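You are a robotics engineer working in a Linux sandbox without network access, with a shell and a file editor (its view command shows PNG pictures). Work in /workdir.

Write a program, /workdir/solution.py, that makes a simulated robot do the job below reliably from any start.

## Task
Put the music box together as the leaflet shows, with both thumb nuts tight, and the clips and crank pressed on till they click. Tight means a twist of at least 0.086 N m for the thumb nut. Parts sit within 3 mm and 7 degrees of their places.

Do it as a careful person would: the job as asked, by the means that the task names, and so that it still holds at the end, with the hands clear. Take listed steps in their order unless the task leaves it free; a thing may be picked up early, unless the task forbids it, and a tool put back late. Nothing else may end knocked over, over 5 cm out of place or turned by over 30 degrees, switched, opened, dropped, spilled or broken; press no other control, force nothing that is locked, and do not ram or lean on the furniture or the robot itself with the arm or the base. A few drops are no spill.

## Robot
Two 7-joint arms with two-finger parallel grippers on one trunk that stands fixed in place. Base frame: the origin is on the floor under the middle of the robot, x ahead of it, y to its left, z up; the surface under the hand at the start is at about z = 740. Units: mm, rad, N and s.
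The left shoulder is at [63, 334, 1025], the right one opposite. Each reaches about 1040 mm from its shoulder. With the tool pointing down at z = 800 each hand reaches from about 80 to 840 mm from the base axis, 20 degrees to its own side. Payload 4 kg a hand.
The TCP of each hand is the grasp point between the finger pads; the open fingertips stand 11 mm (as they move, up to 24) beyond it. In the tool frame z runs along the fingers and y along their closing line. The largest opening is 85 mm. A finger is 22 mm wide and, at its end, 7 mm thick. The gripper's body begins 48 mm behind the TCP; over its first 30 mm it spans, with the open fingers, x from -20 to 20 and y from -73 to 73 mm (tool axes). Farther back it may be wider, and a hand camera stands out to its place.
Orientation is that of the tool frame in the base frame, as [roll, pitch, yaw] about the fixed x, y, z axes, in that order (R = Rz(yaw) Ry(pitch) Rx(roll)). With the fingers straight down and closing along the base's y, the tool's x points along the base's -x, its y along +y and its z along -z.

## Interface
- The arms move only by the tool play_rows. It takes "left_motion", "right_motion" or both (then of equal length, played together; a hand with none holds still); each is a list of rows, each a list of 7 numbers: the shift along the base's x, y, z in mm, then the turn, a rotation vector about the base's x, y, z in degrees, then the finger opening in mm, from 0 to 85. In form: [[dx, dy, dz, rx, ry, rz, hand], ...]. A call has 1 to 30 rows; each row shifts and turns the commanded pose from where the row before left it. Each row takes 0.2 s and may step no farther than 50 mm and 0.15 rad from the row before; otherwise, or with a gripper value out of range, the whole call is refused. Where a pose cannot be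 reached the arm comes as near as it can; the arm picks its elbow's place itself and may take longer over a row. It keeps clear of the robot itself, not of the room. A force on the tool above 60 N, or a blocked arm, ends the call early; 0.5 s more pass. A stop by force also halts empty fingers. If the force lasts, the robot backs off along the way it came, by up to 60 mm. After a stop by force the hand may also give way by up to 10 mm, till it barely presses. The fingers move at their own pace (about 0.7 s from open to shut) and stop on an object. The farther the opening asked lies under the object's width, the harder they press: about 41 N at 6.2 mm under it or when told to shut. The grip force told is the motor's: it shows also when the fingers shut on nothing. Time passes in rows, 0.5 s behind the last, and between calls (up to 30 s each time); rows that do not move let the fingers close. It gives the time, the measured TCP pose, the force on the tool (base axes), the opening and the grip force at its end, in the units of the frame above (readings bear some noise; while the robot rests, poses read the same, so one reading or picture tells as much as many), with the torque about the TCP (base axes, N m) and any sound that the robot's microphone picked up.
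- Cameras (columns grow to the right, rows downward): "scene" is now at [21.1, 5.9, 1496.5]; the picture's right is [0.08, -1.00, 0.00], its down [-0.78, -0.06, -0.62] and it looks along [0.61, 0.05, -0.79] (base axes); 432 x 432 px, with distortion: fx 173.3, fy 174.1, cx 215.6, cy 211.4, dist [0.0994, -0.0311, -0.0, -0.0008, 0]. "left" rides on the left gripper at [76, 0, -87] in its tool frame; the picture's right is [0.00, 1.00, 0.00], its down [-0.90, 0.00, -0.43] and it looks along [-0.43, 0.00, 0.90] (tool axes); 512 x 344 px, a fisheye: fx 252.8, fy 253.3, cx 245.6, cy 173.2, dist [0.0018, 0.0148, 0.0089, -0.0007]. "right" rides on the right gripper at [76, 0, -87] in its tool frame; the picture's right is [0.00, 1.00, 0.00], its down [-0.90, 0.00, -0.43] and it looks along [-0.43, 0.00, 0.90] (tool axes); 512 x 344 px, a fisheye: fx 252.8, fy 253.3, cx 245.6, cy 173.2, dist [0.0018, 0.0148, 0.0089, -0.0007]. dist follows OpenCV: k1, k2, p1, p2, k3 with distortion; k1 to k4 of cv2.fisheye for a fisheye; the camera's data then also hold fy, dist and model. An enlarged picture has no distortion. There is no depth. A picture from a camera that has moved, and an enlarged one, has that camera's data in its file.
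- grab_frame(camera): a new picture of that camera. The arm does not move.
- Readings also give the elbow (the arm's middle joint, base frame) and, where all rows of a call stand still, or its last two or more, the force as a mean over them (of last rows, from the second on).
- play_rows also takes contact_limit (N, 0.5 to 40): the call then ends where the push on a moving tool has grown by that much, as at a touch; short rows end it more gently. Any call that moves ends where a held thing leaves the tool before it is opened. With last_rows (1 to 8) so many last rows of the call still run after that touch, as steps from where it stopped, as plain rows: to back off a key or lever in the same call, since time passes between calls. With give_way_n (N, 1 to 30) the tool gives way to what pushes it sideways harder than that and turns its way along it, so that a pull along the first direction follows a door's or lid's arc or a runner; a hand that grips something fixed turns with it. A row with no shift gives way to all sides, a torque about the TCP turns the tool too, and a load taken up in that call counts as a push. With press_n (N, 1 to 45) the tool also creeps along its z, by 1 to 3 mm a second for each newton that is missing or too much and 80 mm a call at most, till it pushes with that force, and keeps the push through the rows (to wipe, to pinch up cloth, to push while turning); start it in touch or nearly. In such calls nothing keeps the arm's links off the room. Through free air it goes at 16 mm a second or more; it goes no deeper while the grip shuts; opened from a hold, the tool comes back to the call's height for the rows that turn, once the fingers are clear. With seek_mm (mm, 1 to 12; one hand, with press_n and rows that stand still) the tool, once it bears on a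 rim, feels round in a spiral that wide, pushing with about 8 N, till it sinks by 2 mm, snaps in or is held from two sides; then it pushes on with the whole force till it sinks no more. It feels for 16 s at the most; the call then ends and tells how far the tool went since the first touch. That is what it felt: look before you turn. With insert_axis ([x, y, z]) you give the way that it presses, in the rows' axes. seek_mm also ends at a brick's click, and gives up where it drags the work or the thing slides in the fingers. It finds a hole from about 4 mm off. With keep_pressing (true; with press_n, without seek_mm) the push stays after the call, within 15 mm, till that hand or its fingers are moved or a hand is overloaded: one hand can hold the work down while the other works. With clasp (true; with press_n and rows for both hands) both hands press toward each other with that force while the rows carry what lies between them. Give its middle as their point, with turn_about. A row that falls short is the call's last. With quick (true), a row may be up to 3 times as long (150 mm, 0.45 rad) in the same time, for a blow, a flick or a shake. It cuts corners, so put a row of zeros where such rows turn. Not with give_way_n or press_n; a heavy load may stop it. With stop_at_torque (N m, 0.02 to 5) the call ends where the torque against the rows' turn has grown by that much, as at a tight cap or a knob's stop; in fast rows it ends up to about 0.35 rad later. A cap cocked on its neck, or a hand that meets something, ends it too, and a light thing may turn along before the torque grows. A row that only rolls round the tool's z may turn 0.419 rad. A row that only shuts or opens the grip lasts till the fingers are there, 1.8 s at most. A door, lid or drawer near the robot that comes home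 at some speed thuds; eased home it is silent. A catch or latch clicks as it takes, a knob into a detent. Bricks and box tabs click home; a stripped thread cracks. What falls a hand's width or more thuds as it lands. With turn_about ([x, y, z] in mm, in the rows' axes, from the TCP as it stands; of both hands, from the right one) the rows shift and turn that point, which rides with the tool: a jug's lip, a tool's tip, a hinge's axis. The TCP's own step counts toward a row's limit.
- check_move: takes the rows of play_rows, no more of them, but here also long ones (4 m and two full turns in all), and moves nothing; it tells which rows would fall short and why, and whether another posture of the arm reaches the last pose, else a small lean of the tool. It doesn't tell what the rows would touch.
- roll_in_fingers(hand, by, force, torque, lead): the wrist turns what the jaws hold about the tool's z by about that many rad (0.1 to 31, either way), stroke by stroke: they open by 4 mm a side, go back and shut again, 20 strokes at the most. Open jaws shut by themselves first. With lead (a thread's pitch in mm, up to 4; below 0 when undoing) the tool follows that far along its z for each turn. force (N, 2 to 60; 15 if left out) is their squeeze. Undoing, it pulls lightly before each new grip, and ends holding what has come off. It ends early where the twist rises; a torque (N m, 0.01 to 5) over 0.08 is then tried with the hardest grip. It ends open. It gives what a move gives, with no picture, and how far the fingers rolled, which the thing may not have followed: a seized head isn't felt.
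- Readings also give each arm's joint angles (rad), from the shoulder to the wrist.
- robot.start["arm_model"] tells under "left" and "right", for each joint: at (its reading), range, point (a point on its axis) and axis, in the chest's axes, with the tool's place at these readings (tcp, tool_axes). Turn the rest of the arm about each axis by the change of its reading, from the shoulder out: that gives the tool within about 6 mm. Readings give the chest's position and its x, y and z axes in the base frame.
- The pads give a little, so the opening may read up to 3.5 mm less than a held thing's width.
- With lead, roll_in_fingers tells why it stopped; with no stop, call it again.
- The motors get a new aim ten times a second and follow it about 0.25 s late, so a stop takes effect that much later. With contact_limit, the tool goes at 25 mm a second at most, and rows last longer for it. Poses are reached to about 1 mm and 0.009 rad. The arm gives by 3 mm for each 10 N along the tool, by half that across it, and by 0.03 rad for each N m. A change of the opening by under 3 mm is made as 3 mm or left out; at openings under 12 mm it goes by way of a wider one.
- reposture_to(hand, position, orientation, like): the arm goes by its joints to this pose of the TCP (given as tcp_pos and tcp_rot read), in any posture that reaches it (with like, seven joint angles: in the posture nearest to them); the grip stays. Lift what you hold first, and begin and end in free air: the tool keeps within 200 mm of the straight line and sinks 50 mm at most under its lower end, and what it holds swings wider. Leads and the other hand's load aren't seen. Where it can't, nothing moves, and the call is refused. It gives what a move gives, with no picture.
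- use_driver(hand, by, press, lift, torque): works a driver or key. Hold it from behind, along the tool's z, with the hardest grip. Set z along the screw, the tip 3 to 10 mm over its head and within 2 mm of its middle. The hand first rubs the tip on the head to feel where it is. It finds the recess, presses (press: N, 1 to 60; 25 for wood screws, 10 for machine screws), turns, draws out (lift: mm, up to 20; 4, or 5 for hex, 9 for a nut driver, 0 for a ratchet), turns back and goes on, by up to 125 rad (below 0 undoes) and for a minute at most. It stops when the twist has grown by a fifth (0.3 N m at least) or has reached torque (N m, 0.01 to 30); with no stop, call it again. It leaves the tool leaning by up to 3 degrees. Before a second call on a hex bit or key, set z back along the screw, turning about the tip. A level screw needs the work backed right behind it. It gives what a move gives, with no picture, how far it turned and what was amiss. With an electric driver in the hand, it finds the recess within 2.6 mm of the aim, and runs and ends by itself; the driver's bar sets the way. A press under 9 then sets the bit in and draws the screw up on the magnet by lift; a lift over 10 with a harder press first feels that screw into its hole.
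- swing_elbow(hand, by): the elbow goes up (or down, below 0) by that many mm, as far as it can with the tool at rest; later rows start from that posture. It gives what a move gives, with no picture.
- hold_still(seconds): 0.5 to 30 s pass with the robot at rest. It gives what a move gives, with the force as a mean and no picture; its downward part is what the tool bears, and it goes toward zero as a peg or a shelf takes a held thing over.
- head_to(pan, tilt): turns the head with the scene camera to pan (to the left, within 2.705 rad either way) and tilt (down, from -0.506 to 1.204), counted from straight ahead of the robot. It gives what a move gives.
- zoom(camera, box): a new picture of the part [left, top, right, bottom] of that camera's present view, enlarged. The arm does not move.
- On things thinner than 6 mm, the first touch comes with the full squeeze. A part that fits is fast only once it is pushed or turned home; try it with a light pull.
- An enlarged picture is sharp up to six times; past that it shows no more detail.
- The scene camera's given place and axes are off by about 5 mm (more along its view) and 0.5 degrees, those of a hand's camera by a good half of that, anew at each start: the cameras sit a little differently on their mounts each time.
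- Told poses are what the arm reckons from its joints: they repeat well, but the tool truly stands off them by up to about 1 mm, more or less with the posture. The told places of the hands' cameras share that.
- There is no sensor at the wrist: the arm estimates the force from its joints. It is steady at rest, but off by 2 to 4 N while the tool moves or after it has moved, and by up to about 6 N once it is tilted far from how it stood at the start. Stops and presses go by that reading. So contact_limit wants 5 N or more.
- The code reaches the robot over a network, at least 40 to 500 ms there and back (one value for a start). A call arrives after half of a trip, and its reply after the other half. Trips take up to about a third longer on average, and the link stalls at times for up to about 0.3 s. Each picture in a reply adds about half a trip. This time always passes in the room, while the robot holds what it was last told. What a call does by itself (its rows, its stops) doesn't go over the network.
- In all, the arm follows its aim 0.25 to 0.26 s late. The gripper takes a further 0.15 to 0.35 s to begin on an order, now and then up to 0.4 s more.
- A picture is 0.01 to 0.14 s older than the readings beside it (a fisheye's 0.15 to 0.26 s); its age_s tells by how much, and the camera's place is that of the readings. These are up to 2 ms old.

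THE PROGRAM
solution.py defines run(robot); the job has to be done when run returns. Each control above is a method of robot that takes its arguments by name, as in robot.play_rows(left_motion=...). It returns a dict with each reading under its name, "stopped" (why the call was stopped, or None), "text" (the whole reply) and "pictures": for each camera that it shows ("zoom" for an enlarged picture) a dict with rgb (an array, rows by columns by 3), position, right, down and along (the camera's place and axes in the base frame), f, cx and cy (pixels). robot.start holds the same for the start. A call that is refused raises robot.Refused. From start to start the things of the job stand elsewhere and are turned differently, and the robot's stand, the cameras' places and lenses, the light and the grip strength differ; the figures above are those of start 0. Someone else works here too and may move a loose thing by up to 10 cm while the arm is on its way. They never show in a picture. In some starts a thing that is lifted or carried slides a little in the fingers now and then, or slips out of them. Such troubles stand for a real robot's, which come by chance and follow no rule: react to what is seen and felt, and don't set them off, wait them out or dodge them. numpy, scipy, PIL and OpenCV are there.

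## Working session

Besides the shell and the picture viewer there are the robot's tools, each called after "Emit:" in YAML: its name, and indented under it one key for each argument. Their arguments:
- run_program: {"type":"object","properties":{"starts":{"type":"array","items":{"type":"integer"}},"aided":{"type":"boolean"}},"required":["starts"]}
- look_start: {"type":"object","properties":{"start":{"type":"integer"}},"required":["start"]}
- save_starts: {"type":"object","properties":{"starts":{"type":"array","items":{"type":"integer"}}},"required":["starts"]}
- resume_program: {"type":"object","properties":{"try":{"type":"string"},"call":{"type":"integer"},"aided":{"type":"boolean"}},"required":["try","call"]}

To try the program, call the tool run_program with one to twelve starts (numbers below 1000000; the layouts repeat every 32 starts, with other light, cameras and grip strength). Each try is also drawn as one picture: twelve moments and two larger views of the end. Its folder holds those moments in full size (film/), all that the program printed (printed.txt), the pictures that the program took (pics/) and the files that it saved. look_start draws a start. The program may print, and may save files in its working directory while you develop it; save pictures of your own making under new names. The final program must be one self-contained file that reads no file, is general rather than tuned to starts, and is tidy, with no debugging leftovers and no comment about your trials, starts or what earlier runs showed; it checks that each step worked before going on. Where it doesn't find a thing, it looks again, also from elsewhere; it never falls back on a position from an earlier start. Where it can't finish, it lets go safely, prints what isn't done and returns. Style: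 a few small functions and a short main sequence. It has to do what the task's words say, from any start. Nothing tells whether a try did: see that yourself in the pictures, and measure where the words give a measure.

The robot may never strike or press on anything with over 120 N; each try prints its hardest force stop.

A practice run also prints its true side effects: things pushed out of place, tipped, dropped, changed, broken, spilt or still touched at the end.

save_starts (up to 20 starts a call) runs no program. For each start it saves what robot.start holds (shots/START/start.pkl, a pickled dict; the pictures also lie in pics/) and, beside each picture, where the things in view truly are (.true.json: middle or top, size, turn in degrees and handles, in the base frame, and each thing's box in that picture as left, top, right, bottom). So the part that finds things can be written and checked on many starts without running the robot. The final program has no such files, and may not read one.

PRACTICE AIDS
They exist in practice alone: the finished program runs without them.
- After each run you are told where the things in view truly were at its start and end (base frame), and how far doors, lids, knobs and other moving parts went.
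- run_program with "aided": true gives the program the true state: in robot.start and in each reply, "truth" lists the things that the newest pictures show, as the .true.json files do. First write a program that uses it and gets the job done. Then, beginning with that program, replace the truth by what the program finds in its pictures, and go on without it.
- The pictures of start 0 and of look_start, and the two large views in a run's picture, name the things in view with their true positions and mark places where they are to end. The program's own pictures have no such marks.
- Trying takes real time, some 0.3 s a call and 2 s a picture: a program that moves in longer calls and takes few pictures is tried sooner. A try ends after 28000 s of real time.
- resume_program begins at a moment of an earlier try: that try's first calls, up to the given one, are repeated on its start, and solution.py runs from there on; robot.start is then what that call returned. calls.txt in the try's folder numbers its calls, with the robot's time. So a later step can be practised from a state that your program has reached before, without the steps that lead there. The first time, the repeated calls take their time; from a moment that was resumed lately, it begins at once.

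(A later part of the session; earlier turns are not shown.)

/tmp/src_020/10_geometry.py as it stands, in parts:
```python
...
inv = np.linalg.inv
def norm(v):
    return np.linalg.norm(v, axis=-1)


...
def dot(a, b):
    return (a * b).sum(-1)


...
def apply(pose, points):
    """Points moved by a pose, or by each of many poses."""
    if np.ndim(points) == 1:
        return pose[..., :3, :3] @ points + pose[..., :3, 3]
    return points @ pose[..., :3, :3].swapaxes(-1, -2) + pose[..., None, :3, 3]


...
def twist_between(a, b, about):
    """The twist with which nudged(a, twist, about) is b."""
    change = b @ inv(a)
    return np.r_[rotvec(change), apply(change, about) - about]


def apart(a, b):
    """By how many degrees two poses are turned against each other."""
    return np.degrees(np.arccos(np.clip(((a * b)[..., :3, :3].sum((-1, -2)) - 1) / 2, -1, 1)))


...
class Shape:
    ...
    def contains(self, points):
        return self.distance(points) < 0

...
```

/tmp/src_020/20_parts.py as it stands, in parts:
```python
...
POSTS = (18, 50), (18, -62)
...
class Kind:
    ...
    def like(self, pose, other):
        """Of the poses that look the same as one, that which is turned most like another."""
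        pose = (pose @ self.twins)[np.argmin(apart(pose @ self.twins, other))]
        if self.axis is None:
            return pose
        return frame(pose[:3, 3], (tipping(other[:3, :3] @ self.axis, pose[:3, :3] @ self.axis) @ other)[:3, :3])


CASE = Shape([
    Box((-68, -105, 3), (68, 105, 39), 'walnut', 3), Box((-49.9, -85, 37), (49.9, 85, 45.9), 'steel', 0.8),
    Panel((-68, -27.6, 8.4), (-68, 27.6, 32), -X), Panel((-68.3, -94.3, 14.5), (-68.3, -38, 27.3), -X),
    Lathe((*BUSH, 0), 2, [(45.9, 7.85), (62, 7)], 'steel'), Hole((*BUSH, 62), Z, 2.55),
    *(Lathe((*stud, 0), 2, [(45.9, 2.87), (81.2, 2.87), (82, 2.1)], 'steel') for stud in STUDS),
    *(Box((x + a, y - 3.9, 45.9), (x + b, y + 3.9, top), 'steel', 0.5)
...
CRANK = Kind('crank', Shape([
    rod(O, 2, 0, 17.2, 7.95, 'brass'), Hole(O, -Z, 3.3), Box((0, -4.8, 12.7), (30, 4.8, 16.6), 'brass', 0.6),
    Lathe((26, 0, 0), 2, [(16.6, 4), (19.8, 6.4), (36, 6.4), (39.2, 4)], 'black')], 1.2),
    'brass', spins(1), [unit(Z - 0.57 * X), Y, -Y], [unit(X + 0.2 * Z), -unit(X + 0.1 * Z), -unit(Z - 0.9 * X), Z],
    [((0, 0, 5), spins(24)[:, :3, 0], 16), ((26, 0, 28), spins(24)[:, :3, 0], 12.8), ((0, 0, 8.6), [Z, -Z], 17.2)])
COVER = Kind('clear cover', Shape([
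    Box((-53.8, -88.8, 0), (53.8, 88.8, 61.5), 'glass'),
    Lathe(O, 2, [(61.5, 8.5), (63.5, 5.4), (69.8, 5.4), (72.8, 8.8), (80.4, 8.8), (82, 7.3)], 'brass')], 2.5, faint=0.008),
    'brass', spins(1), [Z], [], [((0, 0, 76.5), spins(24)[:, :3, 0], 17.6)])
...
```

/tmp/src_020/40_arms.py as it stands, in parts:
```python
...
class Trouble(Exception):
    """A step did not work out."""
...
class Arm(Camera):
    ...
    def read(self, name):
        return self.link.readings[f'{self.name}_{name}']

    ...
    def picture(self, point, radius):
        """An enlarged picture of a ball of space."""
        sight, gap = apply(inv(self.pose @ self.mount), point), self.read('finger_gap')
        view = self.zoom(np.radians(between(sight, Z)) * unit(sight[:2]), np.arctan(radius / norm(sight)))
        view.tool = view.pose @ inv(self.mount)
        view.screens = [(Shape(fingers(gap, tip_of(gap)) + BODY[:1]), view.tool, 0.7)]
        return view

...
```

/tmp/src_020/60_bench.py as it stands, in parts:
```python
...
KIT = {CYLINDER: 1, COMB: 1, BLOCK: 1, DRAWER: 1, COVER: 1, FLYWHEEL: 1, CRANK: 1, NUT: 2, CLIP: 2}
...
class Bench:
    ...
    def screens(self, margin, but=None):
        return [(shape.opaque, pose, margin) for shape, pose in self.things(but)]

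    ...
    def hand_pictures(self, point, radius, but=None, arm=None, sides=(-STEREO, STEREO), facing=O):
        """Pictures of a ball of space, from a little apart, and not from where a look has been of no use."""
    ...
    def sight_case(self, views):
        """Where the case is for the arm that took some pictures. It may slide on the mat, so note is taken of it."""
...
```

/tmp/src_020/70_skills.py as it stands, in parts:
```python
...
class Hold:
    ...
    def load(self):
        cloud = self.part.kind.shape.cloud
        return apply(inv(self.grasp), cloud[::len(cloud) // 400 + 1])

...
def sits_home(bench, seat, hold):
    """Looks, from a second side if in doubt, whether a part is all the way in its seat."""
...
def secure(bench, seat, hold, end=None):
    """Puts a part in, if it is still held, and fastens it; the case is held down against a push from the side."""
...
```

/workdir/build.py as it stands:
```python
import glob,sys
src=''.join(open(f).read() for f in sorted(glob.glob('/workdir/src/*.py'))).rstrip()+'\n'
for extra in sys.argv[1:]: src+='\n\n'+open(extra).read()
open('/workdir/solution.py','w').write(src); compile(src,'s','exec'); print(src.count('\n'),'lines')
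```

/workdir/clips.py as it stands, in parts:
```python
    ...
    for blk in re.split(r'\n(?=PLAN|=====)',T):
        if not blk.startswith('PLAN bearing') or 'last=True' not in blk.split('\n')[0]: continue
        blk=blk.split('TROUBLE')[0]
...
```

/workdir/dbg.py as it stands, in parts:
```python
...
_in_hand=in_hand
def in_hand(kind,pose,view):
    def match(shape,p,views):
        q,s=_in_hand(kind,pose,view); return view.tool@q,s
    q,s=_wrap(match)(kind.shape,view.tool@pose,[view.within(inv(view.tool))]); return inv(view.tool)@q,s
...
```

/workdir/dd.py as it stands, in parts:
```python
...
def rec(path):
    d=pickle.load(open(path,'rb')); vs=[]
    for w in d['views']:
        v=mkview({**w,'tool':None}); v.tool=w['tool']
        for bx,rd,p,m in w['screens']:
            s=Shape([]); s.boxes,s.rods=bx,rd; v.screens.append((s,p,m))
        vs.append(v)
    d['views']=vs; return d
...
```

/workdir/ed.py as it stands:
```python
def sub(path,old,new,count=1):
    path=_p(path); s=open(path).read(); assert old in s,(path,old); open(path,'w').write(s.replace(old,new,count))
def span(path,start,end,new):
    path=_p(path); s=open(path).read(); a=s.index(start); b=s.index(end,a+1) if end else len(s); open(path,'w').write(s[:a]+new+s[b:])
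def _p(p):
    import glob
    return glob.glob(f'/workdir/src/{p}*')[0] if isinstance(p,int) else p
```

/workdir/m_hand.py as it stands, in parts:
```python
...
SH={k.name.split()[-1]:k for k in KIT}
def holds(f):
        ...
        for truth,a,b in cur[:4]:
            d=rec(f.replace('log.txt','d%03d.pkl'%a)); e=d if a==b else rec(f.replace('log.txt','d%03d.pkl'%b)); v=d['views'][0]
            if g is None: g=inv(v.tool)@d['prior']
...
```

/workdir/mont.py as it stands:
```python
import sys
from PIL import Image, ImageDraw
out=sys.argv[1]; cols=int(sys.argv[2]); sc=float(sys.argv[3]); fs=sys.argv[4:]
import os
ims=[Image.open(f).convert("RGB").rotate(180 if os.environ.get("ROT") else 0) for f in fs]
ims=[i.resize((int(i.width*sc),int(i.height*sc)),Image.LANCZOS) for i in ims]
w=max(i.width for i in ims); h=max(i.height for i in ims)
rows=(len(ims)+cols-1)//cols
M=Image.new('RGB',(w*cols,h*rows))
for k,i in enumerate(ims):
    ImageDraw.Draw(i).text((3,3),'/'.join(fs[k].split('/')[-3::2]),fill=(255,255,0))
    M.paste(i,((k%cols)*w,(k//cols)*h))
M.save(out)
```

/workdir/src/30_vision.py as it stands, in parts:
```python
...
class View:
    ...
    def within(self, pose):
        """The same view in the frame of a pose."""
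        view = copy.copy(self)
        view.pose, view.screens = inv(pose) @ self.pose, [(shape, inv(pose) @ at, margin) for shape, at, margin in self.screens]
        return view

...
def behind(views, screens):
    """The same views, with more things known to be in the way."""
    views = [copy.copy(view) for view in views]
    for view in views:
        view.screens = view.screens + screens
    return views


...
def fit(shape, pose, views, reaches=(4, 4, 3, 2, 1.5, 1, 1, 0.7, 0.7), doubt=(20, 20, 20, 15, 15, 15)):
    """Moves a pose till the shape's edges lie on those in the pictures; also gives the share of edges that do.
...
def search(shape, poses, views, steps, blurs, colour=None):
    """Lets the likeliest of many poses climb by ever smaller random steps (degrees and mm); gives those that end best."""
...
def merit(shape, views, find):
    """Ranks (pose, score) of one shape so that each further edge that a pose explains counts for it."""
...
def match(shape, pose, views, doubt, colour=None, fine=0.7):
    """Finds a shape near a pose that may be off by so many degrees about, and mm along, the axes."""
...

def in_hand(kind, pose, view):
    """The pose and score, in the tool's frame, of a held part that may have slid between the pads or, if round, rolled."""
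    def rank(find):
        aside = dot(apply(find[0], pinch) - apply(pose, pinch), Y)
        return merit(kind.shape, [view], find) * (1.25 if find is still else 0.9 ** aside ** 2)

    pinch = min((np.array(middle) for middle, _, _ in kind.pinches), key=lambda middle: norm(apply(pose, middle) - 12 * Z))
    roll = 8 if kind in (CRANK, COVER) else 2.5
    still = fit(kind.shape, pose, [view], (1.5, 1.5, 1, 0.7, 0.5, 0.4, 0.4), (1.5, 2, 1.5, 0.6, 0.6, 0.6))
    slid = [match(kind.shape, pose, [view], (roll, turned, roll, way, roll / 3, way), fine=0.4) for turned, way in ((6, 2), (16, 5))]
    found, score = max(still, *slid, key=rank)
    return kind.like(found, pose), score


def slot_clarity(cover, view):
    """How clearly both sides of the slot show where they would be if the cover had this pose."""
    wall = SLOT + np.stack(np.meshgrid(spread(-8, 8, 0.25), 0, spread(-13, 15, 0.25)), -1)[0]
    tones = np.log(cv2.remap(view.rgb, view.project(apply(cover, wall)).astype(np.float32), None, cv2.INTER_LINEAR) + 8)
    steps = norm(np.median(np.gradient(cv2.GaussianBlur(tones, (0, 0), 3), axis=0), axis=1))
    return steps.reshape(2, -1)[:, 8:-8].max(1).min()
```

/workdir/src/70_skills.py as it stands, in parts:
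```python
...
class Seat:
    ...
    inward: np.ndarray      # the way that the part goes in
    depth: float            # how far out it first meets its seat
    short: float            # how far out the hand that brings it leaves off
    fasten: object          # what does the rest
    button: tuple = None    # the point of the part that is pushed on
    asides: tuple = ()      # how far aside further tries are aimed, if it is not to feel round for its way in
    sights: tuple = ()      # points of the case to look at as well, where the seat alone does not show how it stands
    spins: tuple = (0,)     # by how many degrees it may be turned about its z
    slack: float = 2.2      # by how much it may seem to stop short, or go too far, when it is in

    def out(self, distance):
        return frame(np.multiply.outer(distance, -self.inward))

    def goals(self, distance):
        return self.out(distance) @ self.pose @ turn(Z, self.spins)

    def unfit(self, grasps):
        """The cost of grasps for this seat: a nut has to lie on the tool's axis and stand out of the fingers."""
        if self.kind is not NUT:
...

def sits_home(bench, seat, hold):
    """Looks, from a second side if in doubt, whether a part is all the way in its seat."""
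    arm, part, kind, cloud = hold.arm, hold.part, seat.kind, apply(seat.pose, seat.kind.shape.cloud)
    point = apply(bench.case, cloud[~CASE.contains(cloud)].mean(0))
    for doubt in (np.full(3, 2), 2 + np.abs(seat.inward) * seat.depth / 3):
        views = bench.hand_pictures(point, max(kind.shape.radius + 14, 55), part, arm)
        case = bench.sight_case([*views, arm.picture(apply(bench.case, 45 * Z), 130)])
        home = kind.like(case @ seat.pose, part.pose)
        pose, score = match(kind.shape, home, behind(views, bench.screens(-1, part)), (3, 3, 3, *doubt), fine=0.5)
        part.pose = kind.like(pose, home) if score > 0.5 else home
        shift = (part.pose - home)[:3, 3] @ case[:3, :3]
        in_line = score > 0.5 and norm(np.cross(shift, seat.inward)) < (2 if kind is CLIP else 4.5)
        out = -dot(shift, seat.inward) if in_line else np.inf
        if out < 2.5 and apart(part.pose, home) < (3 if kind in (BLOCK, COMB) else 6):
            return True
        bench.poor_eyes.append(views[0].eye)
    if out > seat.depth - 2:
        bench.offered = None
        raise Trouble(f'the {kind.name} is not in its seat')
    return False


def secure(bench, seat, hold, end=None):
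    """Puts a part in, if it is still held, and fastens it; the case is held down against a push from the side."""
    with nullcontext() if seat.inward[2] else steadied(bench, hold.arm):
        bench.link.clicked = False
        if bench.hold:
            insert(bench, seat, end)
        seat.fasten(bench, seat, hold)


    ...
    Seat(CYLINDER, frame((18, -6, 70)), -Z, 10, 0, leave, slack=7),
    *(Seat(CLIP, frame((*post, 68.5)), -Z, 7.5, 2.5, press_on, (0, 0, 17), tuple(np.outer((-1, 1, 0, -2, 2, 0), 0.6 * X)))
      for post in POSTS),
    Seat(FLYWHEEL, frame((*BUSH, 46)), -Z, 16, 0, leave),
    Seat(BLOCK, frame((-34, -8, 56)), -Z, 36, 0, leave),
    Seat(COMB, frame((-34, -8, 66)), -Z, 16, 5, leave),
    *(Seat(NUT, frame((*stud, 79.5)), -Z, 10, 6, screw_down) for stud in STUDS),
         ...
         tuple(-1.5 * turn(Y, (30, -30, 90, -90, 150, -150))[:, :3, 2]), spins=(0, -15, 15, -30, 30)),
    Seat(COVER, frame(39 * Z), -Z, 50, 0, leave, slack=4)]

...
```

```bash
cd /workdir && for r in runs/020* runs/017* runs/016*; do [ -f $r/log.txt ] && (echo -n "$r "; grep 'match cover' $r/log.txt | tail -1 | sed -E 's/ +/ /g' | cut -c1-120); done; cat homes.py
```

```text
runs/020_start17  d138 match cover 0.90 at [ 6.84 17.68 79.19] moved [ 0.62 0.4 -0.47] [ 0.15 0.21 -0.06]
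runs/020_start19  d152 match cover 0.94 at [ 3.61 3.61 81.42] moved [-0.57 -0.87 0.96] [0.11 0.08 0.04]
runs/020_start32  d143 match cover 0.87 at [-0.07 0.87 80.7 ] moved [-0.29 0.53 0.53] [0.26 0.06 0.2 ]
runs/020_start33  d140 match cover 0.80 at [ 2.38 -0.29 80.24] moved [ 0.76 -0.86 0.37] [ 0.16 0.06 -0.1 ]
runs/020_start34  d142 match cover 0.61 at [ 4.83 -2.06 80.56] moved [ 1.15 -1.12 0.6 ] [ 3.01 -3.63 0.28]
runs/020_start35  d182 match cover 0.82 at [ 1.49 0.85 80.44] moved [0.05 0.32 0.4 ] [ 0.1 -0.11 0. ]
runs/020_start36  d153 match cover 0.83 at [ 4.57 -4.53 80.77] moved [ 0.17 -0.22 0.32] [ 0.1 0.12 -0. ]
runs/020_start37  d153 match cover 0.87 at [ 2.51 1.93 80.65] moved [1.33 0.53 0.49] [0.05 0.49 0.13]
runs/020_start40  d153 match cover 0.92 at [ 4.49 0.53 79.61] moved [ 0.86 0.37 -0.21] [0.38 0.45 0. ]
runs/020_start44  d136 match cover 0.92 at [ 9.08 4.82 80.04] moved [ 0.2 -0.35 -0.15] [-0.02 0.55 0.03]
runs/020_start48  d144 match cover 0.84 at [ 6.33 3.39 79.95] moved [ 1.55 -0.17 0.27] [0.24 0.56 0.18]
runs/020_start50 runs/017_start10  d149 match cover 0.84 at [ 0.74 -1.3 80.67] moved [-0.1 -0.41 0.55] [0.13 0.07 0.18]
runs/017_start11  d139 match cover 0.88 at [ 5.03 -1.36 80.28] moved [ 0.93 -0.37 0.09] [0.41 0.26 0.06]
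runs/017_start13  d138 match cover 0.85 at [ 2.39 1.12 80.33] moved [ 0.06 -0.36 0.03] [ 0.36 -0.03 -0.06]
runs/017_start14  d172 match cover 0.82 at [-0.72 -0.4 80.97] moved [0.38 0.56 0.64] [ 0.16 -0.36 0.02]
runs/017_start15  d141 match cover 0.89 at [ 5.13 -2.55 80.69] moved [-0.01 -0.67 0.77] [ 0.12 0.77 -0.06]
runs/017_start17 runs/017_start18 runs/017_start19 runs/017_start6  d148 match cover 0.86 at [ 1.6 1.54 79.71] moved [1.3 0.1 0.08] [0.24 0.84 0.17]
runs/017_start7  d153 match cover 0.91 at [ 2.56 -1.22 80.31] moved [0.28 0.21 0.17] [ 0.13 -0.19 -0.02]
runs/017_start8  d223 match cover 0.87 at [-8.68 -3.97 81.07] moved [-0.26 0.26 0.7 ] [ 0.13 -0.2 0.22]
runs/017_start9  d180 match cover 0.91 at [ 5.75 -2.15 80.29] moved [ 0.96 -0.79 0.42] [0.15 0.59 0.16]
runs/016_start0  d143 match cover 0.90 at [ 2.97 -0.25 81.12] moved [-0.55 -1.1 0.82] [-0.04 0.23 0.04]
runs/016_start10  d189 match cover 0.85 at [ 9.95 2.26 81.08] moved [-0.66 0.47 0.63] [0.31 0.18 0.04]
runs/016_start12  d133 match cover 0.86 at [ 3.21 -1.1 80.01] moved [ 1.23 -0.67 0.14] [0.07 0.58 0.02]
runs/016_start14  d195 match cover 0.88 at [ 9.41 1.56 81.29] moved [0.83 0.04 0.17] [ 0.42 0.38 -0.12]
runs/016_start16  d178 match cover 0.93 at [ 8.19 3.97 79.55] moved [ 0.64 0.57 -0.45] [0.43 0.29 0.11]
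runs/016_start2  d143 match cover 0.85 at [ 4.18 -3.7 80.17] moved [-0.46 -0.11 0.4 ] [0.3 0.23 0.15]
runs/016_start6 runs/016_start7  d191 match cover 0.90 at [ 2.8 -1.63 80.15] moved [0.45 0.49 0.71] [-0. -0.08 -0.05]
runs/016_start8  d259 match cover 0.90 at [ 8.41 -3.62 81.4 ] moved [ 0.82 -0.36 0.95] [0.17 0.4 0.05]
runs/016_start9  d208 match cover 0.86 at [12.8 2.99 79.87] moved [0.78 0.55 0.13] [-0.16 0. 0.13]
# offsets seen by the seat checks
import glob,re,sys,pickle,numpy as np,collections
R=collections.defaultdict(list)
for f in sorted(glob.glob(f'runs/{sys.argv[1]}*/log.txt')):
    L=open(f).read().splitlines()
    for a,b in zip(L,L[1:]):
        m=re.match(r'\s+d(\d+) match (\w+) ([\d.]+) at .* moved \[(.*)\] \[(.*)\]',b)
        if m and 'match case' in a and m[2]!='case':
            t=np.array(m[4].split(),float); r=np.array(m[5].split(),float)
            R[m[2]].append((float(m[3]),*t,np.linalg.norm(r),f.split('/')[1].replace('start','')+'d'+m[1]))
np.set_printoptions(precision=2,suppress=True)
for k,v in R.items():
    A=np.array([x[:5] for x in v]); print(k,len(v),'med',np.median(A,0),'p10',np.percentile(A,10,0),'p90',np.percentile(A,90,0))
    print('    odd',[(x[5],)+tuple(round(float(y),1) for y in x[:5]) for x in v if abs(x[3])>1.2 or x[4]>2.5][:9])
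```

```bash
cd /workdir && cat > m_hand3.py <<'EOF'
# caches all candidate finds of in-hand looks (prior = recorded prior), with errors against truth
from m_hand import *
def cands(kind,pose,view):
    roll = 8 if kind in (CRANK, COVER) else 2.5
    still = fit(kind.shape, pose, [view], (1.5, 1.5, 1, 0.7, 0.5, 0.4, 0.4), (1.5, 2, 1.5, 0.6, 0.6, 0.6))
    slid = [match(kind.shape, pose, [view], (roll, turned, roll, way, roll / 3, way), fine=0.4) for turned, way in ((6, 2), (16, 5))*2]
    return [still,*slid]
out=[]
for f in sorted(glob.glob(f'runs/{sys.argv[1]}*/log.txt')):
    for kind,side,width,cur in holds(f):
        K=SH[kind]; g=None
        for truth,a,b in cur[:4]:
            d=rec(f.replace('log.txt','d%03d.pkl'%a)); v=d['views'][0]; w=v.within(v.tool)
            g=inv(v.tool)@d['prior']
            pinch = min((np.array(m) for m, _, _ in K.pinches), key=lambda m: norm(apply(g, m) - 12 * Z))
            C=[(K.like(p,g),s,merit(K.shape,[w],(p,s))/max(s,1e-6)**2,(apply(p,pinch)-apply(g,pinch))) for p,s in cands(K,g,w)]
            out.append(dict(run=f[5:-8],kind=kind,side=side,d=a,truth=truth,tool=v.tool,prior=g,C=C,first=a==cur[0][1]))
pickle.dump(out,open(sys.argv[2],'wb'))
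EOF
(OMP_NUM_THREADS=1 python3 m_hand3.py 020 /tmp/c1.pkl & OMP_NUM_THREADS=1 python3 m_hand3.py 017 /tmp/c2.pkl; wait); ls -la /tmp/c?.pkl
```

```text
Still running in the background as job /tmp/bash_jobs.1000/9da3b06d4e19 (pid 9353).
```

```bash
cd /workdir && cat > m_hand4.py <<'EOF'
from dd import *
import sys,collections
np.set_printoptions(precision=1,suppress=True,linewidth=200)
SH={k.name.split()[-1]:k for k in KIT}
D=[h for f in ('/tmp/c1.pkl','/tmp/c2.pkl') for h in pickle.load(open(f,'rb'))]
print(len(D),sum(bool(d['truth']) for d in D))
for d in D:
    m=SH[d['kind']].shape.middle
    d['mv']=np.array([twist_between(d['prior'],c[0],apply(d['prior'],m)) for c in d['C']])
    d['s']=np.array([c[1] for c in d['C']]); d['L']=np.array([c[2] for c in d['C']]); d['y']=np.array([c[3][1] for c in d['C']])
# list looks where some rule picks a slid find that moves > 1.5 mm
def A(d): r=d['s']**2*d['L']*0.9**d['y']**2; r[0]=d['s'][0]**2*d['L'][0]*1.25; return r
def B(d): r=d['s']**2*0.9**d['y']**2; r[0]=d['s'][0]**2*1.2; return r
for d in D:
    a,b=np.argmax(A(d)),np.argmax(B(d))
    if norm(d['mv'][a,3:]-d['mv'][b,3:])>1.2:
        e=[apply(d['tool']@d['C'][i][0],SH[d['kind']].shape.middle)-d['truth'][0] for i in (a,b)] if d['truth'] else ['','']
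        print(d['run'],d['kind'],d['d'],'first' if d['first'] else '','s',(100*d['s']).round(),'L',(100*d['L']/d['L'][0]).round(),a,b,d['mv'][a,3:],d['mv'][b,3:],'err',*e)
EOF
python3 m_hand4.py | sed -E 's/ +/ /g; s/\. / /g'
```

```text
1085 1010
020_start35 clip 37 first s [87 96 96 96 96.] L [100 96 96 96 96.] 0 3 [0.1 0 0.5] [ 1.1 0.1 -0.4] err 
020_start40 clip 56 s [79 83 88 83 88.] L [100 100 94 100 94.] 0 2 [ 0 0 -0.1] [-3.4 0.2 4.3] err [-0.7 -0.4 -0.1] [-2.8 -0.5 -5.1]
020_start48 clip 55 s [88 98 98 98 98.] L [100 83 84 83 84.] 0 2 [-0 0 0.] [-1.2 -0.1 4.9] err [-0.1 1.1 0.3] [-0 -1.5 -4.1]
017_start11 clip 42 s [83 93 92 93 92.] L [100 100 100 100 100.] 0 1 [-0.1 0.1 0.1] [-1.4 0.1 2.2] err [-0.7 -0.9 1.2] [-0.7 0.3 -1 ]
017_start7 cylinder 27 s [66 67 67 73 67.] L [100 100 100 100 100.] 0 3 [-0.1 0 0 ] [-1.1 -0.8 5.5] err [-0.3 2 -0.9] [ 0.5 3 -6.4]
017_start8 cylinder 25 s [50 55 53 51 55.] L [100 116 114 110 116.] 1 0 [-4.5 0.7 -1.8] [ 0.1 -0.1 -0 ] err [ 1.7 -1.9 7.1] [1 0.1 2.7]
```

```bash
cd /workdir && cat >> m_hand4.py <<'EOF'
print('---- slid picks by C')
def C(d): r=d['s']**2*np.minimum(d['L']/d['L'][0],1)*0.9**d['y']**2; r[0]=d['s'][0]**2*1.25; return r
for d in D:
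    a,b=np.argmax(A(d)),np.argmax(C(d))
    if max(norm(d['mv'][[a,b],3:]))>1.8:
        e=[apply(d['tool']@d['C'][i][0],SH[d['kind']].shape.middle)-d['truth'][0] for i in (0,a,b)] if d['truth'] else None
        print(d['run'][2:].replace('start',''),d['kind'],d['d'],'first' if d['first'] else '','s',(100*d['s']).round(),a,b,'L%.2f'%(d['L'][a]/d['L'][0]),d['mv'][b,3:],'err',norm(np.array(e)) if e else '')
EOF
python3 m_hand4.py | sed -E 's/ +/ /g; s/\. / /g' | sed -n '/----/,$p'
```

```text
---- slid picks by C
0_19 clip 51 first s [78 89 90 89 90.] 1 2 L1.04 [ 1.8 0.1 -3 ] err [2.8 1.1 1.2]
0_19 comb 97 s [68 81 81 81 81.] 2 2 L1.01 [ 0.1 -0.1 2.3] err [1.1 0.9 0.9]
0_33 clip 50 first s [68 79 84 80 84.] 2 2 L0.99 [-0.9 0 2 ] err [2.1 4.2 4.2]
0_34 cylinder 24 first s [41 63 62 65 63.] 3 3 L0.98 [ 1.6 1.1 -0.4] err [2.7 1.5 1.5]
0_34 cover 139 s [59 87 93 87 87.] 1 1 L1.00 [-1.7 0.3 -0.9] err [4 3.8 3.8]
0_35 cylinder 23 first s [33 63 63 63 63.] 4 3 L1.31 [-2.5 -0.4 -1.8] err [3 1.3 1.2]
0_40 cylinder 23 first s [45 51 50 52 50.] 3 3 L1.13 [-3.2 -0.7 -3.6] err [1 5.1 5.1]
0_40 flywheel 69 first s [60 94 94 94 94.] 4 4 L1.01 [ 0.2 1.9 -0.1] err [3.4 2.1 2.1]
0_40 cover 150 s [57 87 87 87 92.] 4 4 L1.00 [ 1.2 1.8 -3.2] err [3.9 1.9 1.9]
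0_44 clip 44 first s [70 89 89 93 84.] 3 3 L0.86 [-1.3 0.4 3 ] err 
7_13 cylinder 24 first s [50 65 64 66 65.] 3 3 L0.99 [0.2 0.2 2 ] err [2.8 1.2 1.2]
7_14 flywheel 72 first s [81 95 95 95 95.] 2 2 L1.00 [-1.1 0.1 2.5] err [3.8 2.5 2.5]
7_15 cylinder 21 first s [30 49 65 49 64.] 2 2 L1.37 [-4.1 -0.4 -6.6] err [7.5 2.1 2.1]
7_15 cylinder 22 s [50 73 72 71 72.] 1 1 L0.99 [1 0.4 3.4] err [3.9 1.6 1.6]
7_15 comb 68 s [67 82 82 82 82.] 3 3 L1.01 [-0.7 0 2.8] err [2.4 0.7 0.7]
7_6 drawer 116 first s [32 58 77 58 68.] 2 2 L1.00 [-3.9 1.1 16.6] err [15.5 1.9 1.9]
7_6 cover 139 s [68 95 95 84 95.] 2 2 L1.00 [-0.5 0.1 2.9] err [2.4 1.8 1.8]
7_7 nut 108 s [94 97 97 98 97.] 0 0 L1.00 [ 0.5 -0 1.9] err [1.5 1.5 1.5]
7_8 cylinder 25 s [50 55 53 51 55.] 1 0 L1.16 [ 0.1 -0.1 -0 ] err [2.8 7.6 2.8]
7_8 cylinder 27 s [46 53 54 59 54.] 3 3 L0.87 [ 4.5 -0.1 1.4] err [7.3 3 3 ]
7_9 cylinder 26 s [41 67 66 66 68.] 4 4 L0.94 [1.3 0.3 4.1] err [4.5 0.5 0.5]
7_9 block 70 s [83 93 93 93 93.] 3 3 L1.00 [-1.5 0 2.8] err [0.9 1.3 1.3]
7_9 cover 170 first s [40 91 67 91 68.] 1 1 L0.99 [-1 -2.5 -1.4] err [2.8 0.9 0.9]
```

```bash
cd /workdir && for r in runs/020* runs/017*; do [ -f $r/log.txt ] && (echo -n "${r:5} "; awk '/===== fill pin/,/===== fill bearing/' $r/log.txt | grep -E 'PLAN|match cylinder|TROUBLE' | sed -E 's/PLAN pin cylinder cost ([0-9.]+) (.).* from (.*) tilts ([0-9]+ [0-9]+).*/\2 \1 \3 tilts \4:/; s/.*match cylinder ([0-9.]+).*/\1/' | tr '\n' ' ' | sed -E 's/ +/ /g'; echo); done
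```

```text
020_start17 l 0.74 [ 55. 302. 24.] tilts 15 15: 0.70 0.80 0.78 0.81 0.80 0.71 
020_start19 l 0.62 [ 55. 302. 24.] tilts 15 15: 0.73 0.71 0.72 0.74 0.73 0.73 
020_start32 l 0.58 [ 54. 302. 24.] tilts 0 0: 0.80 0.87 0.86 0.84 0.85 0.70 
020_start33 l 0.79 [ 55. 301. 24.] tilts 29 30: 0.70 0.59 0.64 0.61 0.60 0.73 
020_start34 l 1.91 [ 55. 303. 21.] tilts 40 30: 0.62 0.66 0.60 0.63 0.64 0.74 0.73 TROUBLE the pin cylinder does not sit right l 0.99 [ 20. -33. 77.] tilts 35 30: 0.80 0.82 0.81 0.81 0.80 0.67 
020_start35 l 2.96 [ 54. 301. 24.] tilts 41 30: 0.66 0.65 0.68 0.63 0.64 0.74 
020_start36 l 0.64 [ 55. 302. 24.] tilts 15 15: 0.70 0.77 0.79 0.77 0.76 0.71 
020_start37 l 0.56 [ 54. 302. 23.] tilts 0 0: 0.74 0.83 0.82 0.83 0.84 0.67 
020_start40 l 2.17 [ 55. 301. 24.] tilts 45 45: 0.66 0.53 0.55 0.54 0.49 TROUBLE the pin cylinder sits badly in the fingers 0.64 r 1.43 [-117. 330. 19.] tilts 45 45: 0.66 0.84 0.81 0.87 0.87 0.65 
020_start44 l 0.59 [ 55. 302. 24.] tilts 1 0: 0.76 0.79 0.75 0.76 0.75 0.66 
020_start48 l 0.57 [ 54. 302. 24.] tilts 1 0: 0.77 0.83 0.79 0.81 0.82 0.68 
020_start50 l 0.56 [ 55. 302. 25.] tilts 0 0: 0.75 0.85 0.74 0.77 0.73 0.67 
017_start10 l 0.82 [ 54. 301. 23.] tilts 30 30: 0.75 0.84 0.80 0.80 0.79 0.73 
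017_start11 l 1.38 [ 55. 300. 23.] tilts 15 15: 0.76 0.70 0.67 0.66 0.69 0.73 
017_start13 l 1.99 [ 55. 302. 24.] tilts 41 30: 0.70 0.65 0.61 0.61 0.65 0.73 
017_start14 l 0.80 [ 55. 302. 23.] tilts 30 30: 0.71 0.59 0.60 0.58 0.63 0.75 
017_start15 l 2.34 [ 55. 301. 24.] tilts 41 30: 0.66 0.65 0.74 0.69 0.71 0.74 
017_start17 l 0.74 [ 54. 302. 24.] tilts 14 15: 0.71 0.81 0.80 0.80 0.81 0.71 
017_start18 l 0.56 [ 55. 301. 25.] tilts 0 0: 0.71 0.75 0.71 0.72 0.72 0.70 
017_start19 l 3.00 [ 55. 301. 24.] tilts 0 30: 0.73 0.80 0.80 0.75 0.76 0.72 
017_start6 l 0.61 [ 55. 301. 24.] tilts 14 15: 0.71 0.68 0.66 0.67 0.68 0.71 
017_start7 l 0.61 [ 56. 301. 25.] tilts 0 0: 0.68 0.68 0.68 0.69 0.66 0.66 
017_start8 l 2.23 [ 54. 303. 21.] tilts 44 45: 0.63 0.60 0.55 0.53 0.54 0.61 TROUBLE the case is not to be seen 0.59 r 1.29 [-117. 331. 17.] tilts 46 45: 0.66 0.85 0.84 0.88 0.84 0.71 
017_start9 l 0.62 [ 56. 300. 24.] tilts 15 15: 0.75 0.73 0.68 0.66 0.66 0.73 
```

```bash
cd /workdir && grep -n -B6 -A6 'd110 ' runs/020_start36/log.txt | sed -E 's/ +/ /g' | cut -c1-170; rm -f v/a.png; python3 mont.py v/a.png 4 0.6 runs/020_start36/d10[6-9].jpg runs/020_start36/d11[0-3].jpg
```

```text
426- d108 match case 0.78 at [ 0.71 -0.49 44.08] moved [ 0.61 -0.36 1.58] [ 0.13 -0.31 0.14]
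427- TRUTH pin cylinder [ 19. -33. 70.] {'yaw': 1.0, 'tilt': 90}
428-351 r play n2 d[2.05 0.78 0.27] -> [-123.25 -1.5 30.28] F[-1. 0. -0.3] g54.0/36 dj0.33 
429-352 r play n22 d[38.99 0.86 -0. ] -> [-119.65 -2.01 30.38] F[-1.4 -0.7 0.5] g54.0/37 dj0.33 {'contact_limit': 7} {'stopped': 'stopped in row 6 (right hand): the force
430-353 r play n3 d[-5.59 -0.12 0. ] -> [-125.05 -1.69 30.98] F[ 2.4 0. -0.4] g54.0/37 dj0.33 
431- d109 match drawer 0.78 at [-114.66 -1.2 23.29] moved [ 0.01 -0.01 0.02] [ 0.05 -0.13 0. ]
432: d110 match case 0.00 at [ 0.93 -0.39 42.5 ] moved [0. 0. 0.] [-0. 0. -0.]
433- d111 match case 0.17 at [14.9 2.35 42.78] moved [13.97 2.74 0.28] [ 0.12 -0.09 -2.07]
434- d112 match case 0.28 at [-10.99 -25.62 42.93] moved [-11.92 -25.23 0.43] [-0.31 -0.38 29.12]
435-TROUBLE the case is not to be seen
436-358 l play n5 d[-0. 0. 30.] -> [ 15.73 56.34 111.19] F[ 1.7 -1.6 2.5] g0.0/27 dj0.07 
437-359 l play n5 d[ 2.1 -1.4 29.3] -> [ 16.62 55.34 138.39] F[-0.1 -1. -2. ] g0.0/24 dj0.06 
438-360 l play n6 d[ -0.65 150. 80. ] -> [ 17.17 205.34 218.89] F[ 0.1 -1.6 -2. ] g0.0/24 dj0.05 
```

View /workdir/v/a.png

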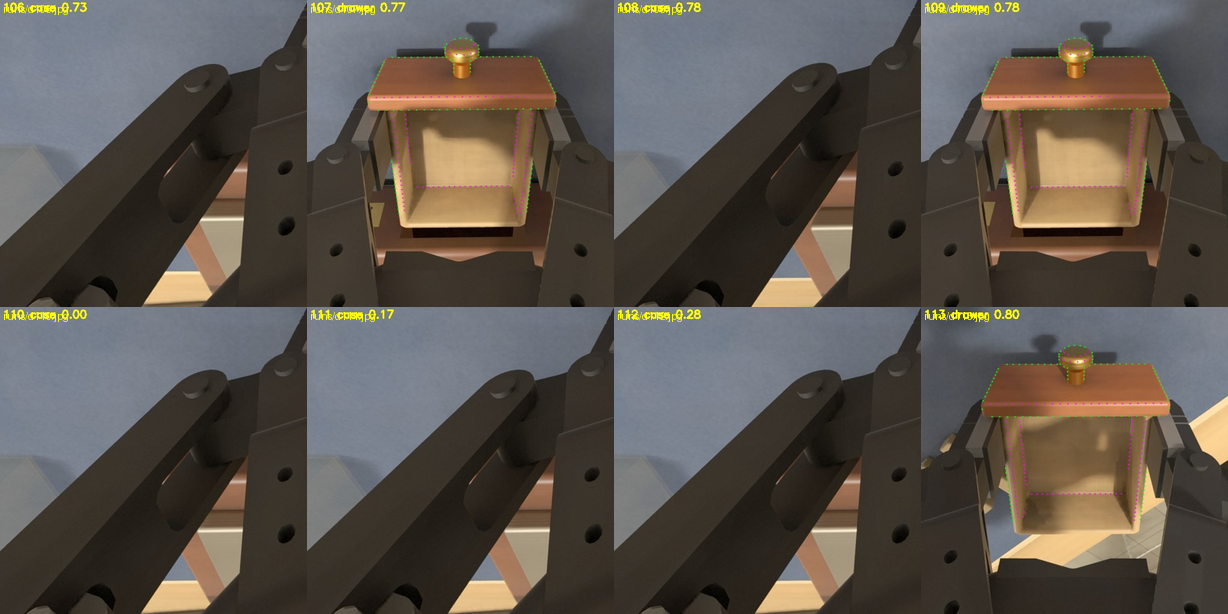

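```bash
cd /workdir && cat > m_dr.py <<'EOF'
from dd import *
import re,sys
np.set_printoptions(precision=2,suppress=True,linewidth=200)
name,nxt=sys.argv[1:3]
for f in sorted(glob.glob('runs/020*/log.txt')+glob.glob('runs/017*/log.txt')+glob.glob('runs/016*/log.txt')):
    T=open(f).read()
    if '===== fill '+name not in T: continue
    T=T.split('===== fill '+name)[1].split('===== fill '+nxt)[0]
    out=[]
    for seg in T.split('PLAN')[1:]:
        if 'last=True' not in seg.split('\n')[0]: continue
        ms=re.findall(r' d(\d+) match %s'%name.split()[-1],seg)
        if len(ms)<3: continue
        d=pickle.load(open(f.replace('log.txt','d%03d.pkl'%int(ms[2])),'rb')); g=inv(d['pose'])@d['views'][0]['tool']
        out.append(f"{re.search('cost ([0-9.]+) (.)',seg).groups()} x{g[:3,0].round(1)} case {' '.join(re.findall(r'match case 0([0-9.]+)',seg)[:7])} {re.findall('TROUBLE (.*)',seg)}")
    print(f[5:-8].replace('start',''),' | '.join(out))
EOF
python3 m_dr.py 'trinket drawer' crank | sed -E "s/ +/ /g; s/'//g"
```

```text
016_0 (1.05, r) x[ 1. -0. 0.] case .83 .99 .99 .98 .99 .84 []
016_10 (0.92, r) x[ 1. -0. 0.] case .82 .95 .96 .80 []
016_12 (1.04, r) x[ 1. 0. -0.] case .85 .92 .96 .85 []
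016_14 (1.40, r) x[1. 0. 0.] case .81 .98 .84 .77 []
016_16 (0.90, r) x[1. 0. 0.] case .82 .96 .97 .98 .98 .99 .98 [the trinket drawer does not go in] | (1.08, r) x[ 1. -0. 0.] case .82 .98 .97 .83 []
016_2 (0.98, r) x[ 1. -0. 0.] case .80 .99 .96 .98 .96 .82 []
016_6 
016_7 (0.85, r) x[1. 0. 0.] case .83 .99 .96 .75 []
016_8 (0.76, r) x[1. 0. 0.] case .72 .95 .96 .98 .98 .98 .97 [the trinket drawer does not go in] | (1.05, r) x[ 1. -0. -0.] case .82 .99 .96 .93 .96 .98 .94 [the trinket drawer does not go in] | (0.85, r) x[1. 0. 0.] case .52 .80 .99 .94 .99 .98 .82 []
016_9 (1.11, r) x[ 1. -0. 0.1] case .81 .88 .96 .99 .96 .99 .97 [the trinket drawer does not go in] | (0.99, r) x[1. 0. 0.] case .83 .99 .97 .99 .97 .99 .97 [the trinket drawer does not go in] | (0.96, r) x[1. 0. 0.] case .87 .99 .97 .99 .96 .99 .98 [the trinket drawer does not go in] | (0.98, l) x[ 1. -0. 0.] case .87 .99 .97 .79 []
017_10 (0.78, r) x[1. 0. 0.] case .81 .92 .82 .73 []
017_11 (1.02, r) x[ 1. -0. 0.] case .81 .94 .89 .96 .95 .96 .84 []
017_13 (1.55, r) x[-1. 0. -0.] case .84 .63 .87 .75 []
017_14 (1.40, r) x[1. 0. 0.] case .82 .95 .87 .90 .95 .91 .77 []
017_15 (1.12, r) x[ 1. -0. 0.] case .83 .94 .84 .84 []
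017_6 (1.09, l) x[1. 0. 0.] case .83 .94 .83 .78 []
017_7 (0.99, r) x[1. 0. 0.] case .83 .94 .88 .89 .84 .88 .76 []
017_8 (1.06, r) x[ 1. -0. 0.] case .81 .95 .88 .94 .95 .96 .93 [the trinket drawer does not go in] | (1.04, r) x[ 1. 0. -0.] case .82 .95 .85 .89 .95 .96 .78 []
017_9 (1.11, r) x[1. 0. 0.] case .81 .94 .94 .95 .95 .81 []
020_17 (1.11, r) x[1. 0. 0.] case .82 .94 .87 .78 []
020_19 (1.43, r) x[1. 0. 0.] case .82 .95 .96 .84 []
020_32 (1.06, r) x[1. 0. 0.] case .81 .95 .90 .95 .95 .95 .95 []
020_33 (1.91, r) x[-1. 0. 0.] case .80 .58 .58 .77 .71 []
020_34 (0.98, r) x[1. 0. 0.] case .84 .95 .93 .82 []
020_35 (0.93, r) x[ 1. -0. 0.] case .83 .94 .87 .95 .94 .84 []
020_36 (1.66, r) x[-1. 0. 0.] case .88 .92 .73 .78 .00 .17 .28 [the case is not to be seen] | (1.05, r) x[ 1. -0. 0.] case .82 .94 .84 .86 .92 .86 .74 []
020_37 (1.46, r) x[-1. 0. 0.] case .82 .94 .74 .73 .60 .60 .73 []
020_40 (1.06, r) x[1. 0. 0.] case .82 .94 .86 .83 []
020_44 (1.19, r) x[ 1. -0. -0.] case .83 .96 .94 .84 []
020_48 (0.90, r) x[1. 0. 0.] case .82 .94 .88 .84 []
```

```bash
cd /workdir && cat > e.py <<'EOF'
from ed import *
span(30,'def in_hand(','def slot_clarity','''def in_hand(kind, pose, view):
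    """The pose and score, in the tool's frame, of a held part that may have slid between the pads or, if round, rolled."""
    def rank(find):
        aside = dot(apply(find[0], pinch) - apply(pose, pinch), Y)
        likelihood = 1.25 if find is still else 0.9 ** aside ** 2
        return likelihood * min(merit(shape, [view], (at, find[1])) for at in (find[0], pose))

    shape, roll = kind.shape, 8 if kind in (CRANK, COVER) else 2.5
    pinch = min((np.array(middle) for middle, _, _ in kind.pinches), key=lambda middle: norm(apply(pose, middle) - 12 * Z))
    still = fit(shape, pose, [view], (1.5, 1.5, 1, 0.7, 0.5, 0.4, 0.4), (1.5, 2, 1.5, 0.6, 0.6, 0.6))
    slid = [match(shape, pose, [view], (roll, turned, roll, way, roll / 3, way), fine=0.4) for turned, way in ((6, 2), (16, 5))]
    found, score = max(still, *slid, key=rank)
    return kind.like(found, pose), score


''')
sub(70,'''    slack: float = 2.2      # by how much it may seem to stop short, or go too far, when it is in
''','''    slack: float = 2.2      # by how much it may seem to stop short, or go too far, when it is in
    limits: tuple = (0.5, 4.5, 6)   # the least score, the most mm aside and degrees askew with which it looks home
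''')
span(70,'def sits_home(','def secure(','''def sits_home(bench, seat, hold):
    """Looks, from a second side if in doubt, whether a part is all the way in its seat."""
    arm, part, kind, cloud = hold.arm, hold.part, seat.kind, apply(seat.pose, seat.kind.shape.cloud)
    point, (least, aside, askew) = apply(bench.case, cloud[~CASE.contains(cloud)].mean(0)), seat.limits
    for doubt in (np.full(3, 2), 2 + np.abs(seat.inward) * seat.depth / 3):
        views = bench.hand_pictures(point, max(kind.shape.radius + 14, 55), part, arm)
        case = bench.sight_case([*views, arm.picture(apply(bench.case, 45 * Z), 130)])
        home = kind.like(case @ seat.pose, part.pose)
        pose, score = match(kind.shape, home, behind(views, bench.screens(-1, part)), (3, 3, 3, *doubt), fine=0.5)
        part.pose = kind.like(pose, home) if score > least else home
        shift = (part.pose - home)[:3, 3] @ case[:3, :3]
        out = -dot(shift, seat.inward) if score > least and norm(np.cross(shift, seat.inward)) < aside else np.inf
        if out < 2.5 and apart(part.pose, home) < askew:
            return True
        bench.poor_eyes.append(views[0].eye)
    if out > seat.depth - 2:
        bench.offered = None
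        raise Trouble(f'the {kind.name} is not in its seat')
    return False


''')
sub(70,'''tuple(np.outer((-1, 1, 0, -2, 2, 0), 0.6 * X)))
      for post in POSTS),''','''tuple(np.outer((-1, 1, 0, -2, 2, 0), 0.6 * X)),
           limits=(0.5, 2, 6)) for post in POSTS),''')
sub(70,'''-Z, 36, 0, leave),''','''-Z, 36, 0, leave, limits=(0.5, 4.5, 3)),''')
sub(70,'''-Z, 16, 5, leave),''','''-Z, 16, 5, leave, limits=(0.5, 4.5, 3)),''')
sub(70,'''leave, slack=4)]''','''leave, slack=4, limits=(0.7, 4.5, 1.6))]''')
EOF
python3 e.py && python3 build.py dbg.py && python3 homes.py 020 | cut -c1-330
```

```text
1885 lines
cylinder 14 med [ 0.7   0.18  0.08 -0.53  1.08] p10 [ 0.66 -0.28 -0.53 -1.3   0.46] p90 [0.74 0.54 1.11 5.66 4.32]
    odd [('020_17d33', 0.7, -0.1, 0.8, -1.3, 3.4), ('020_34d32', 0.7, 0.3, -0.6, 8.0, 4.9), ('020_34d34', 0.7, -0.3, -0.4, 7.8, 4.7), ('020_44d30', 0.7, 0.2, -0.2, -1.4, 1.4), ('020_48d29', 0.7, 0.1, -0.1, -1.2, 1.1)]
clip 10 med [0.86 0.08 0.06 0.94 1.49] p10 [ 0.83 -0.   -0.18 -0.45  0.68] p90 [0.9  0.3  7.38 1.73 4.68]
    odd [('020_17d43', 0.8, -0.0, -0.1, 1.1, 3.3), ('020_19d69', 0.9, 0.3, 0.0, 2.5, 2.6), ('020_19d71', 0.9, -0.0, -0.0, 1.6, 0.7), ('020_35d82', 0.8, 0.2, 7.3, -0.4, 4.6), ('020_35d84', 0.8, 0.3, 7.8, -1.1, 5.4)]
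flywheel 12 med [ 0.89  0.02 -0.04 -0.36  0.31] p10 [ 0.86 -0.34 -0.42 -0.77  0.13] p90 [0.9  0.27 0.33 0.03 0.49]
    odd [('020_50d64', 0.9, -0.7, 0.3, -0.2, 2.8)]
block 12 med [ 0.83  0.32 -0.01 -0.06  0.75] p10 [ 0.82 -0.04 -0.52 -0.31  0.52] p90 [0.88 0.38 0.37 0.39 0.84]
    odd []
comb 12 med [ 0.76 -0.52 -0.08 -0.77  1.15] p10 [ 0.73 -0.99 -0.46 -1.24  0.93] p90 [ 0.8  -0.01  0.3  -0.43  1.33]
    odd [('020_19d104', 0.8, -0.7, -0.2, -1.4, 1.1), ('020_48d86', 0.8, -0.7, -0.7, -1.2, 0.9)]
nut 23 med [ 0.87 -0.15 -0.26  0.46  0.77] p10 [ 0.83 -0.38 -0.42 -0.07  0.48] p90 [0.88 0.15 0.01 0.89 1.3 ]
    odd []
drawer 11 med [ 0.85  0.34  0.16 -0.5   0.69] p10 [ 0.73 -0.02 -0.83 -1.02  0.46] p90 [0.87 0.52 0.38 0.43 1.64]
    odd [('020_19d134', 0.9, 0.5, 0.2, 1.3, 1.6)]
cover 11 med [ 0.87  0.62 -0.17  0.37  0.33] p10 [ 0.8  -0.29 -0.87 -0.21  0.15] p90 [0.92 1.33 0.53 0.6  0.64]
    odd [('020_34d142', 0.6, 1.1, -1.1, 0.6, 4.7)]
crank 2 med [ 0.83 -0.54 -0.76 -2.19  6.7 ] p10 [ 0.82 -0.6  -0.85 -2.2   6.69] p90 [ 0.85 -0.49 -0.66 -2.17  6.71]
    odd [('020_44d124', 0.8, -0.6, -0.9, -2.2, 6.7), ('020_44d126', 0.8, -0.5, -0.6, -2.2, 6.7)]
```

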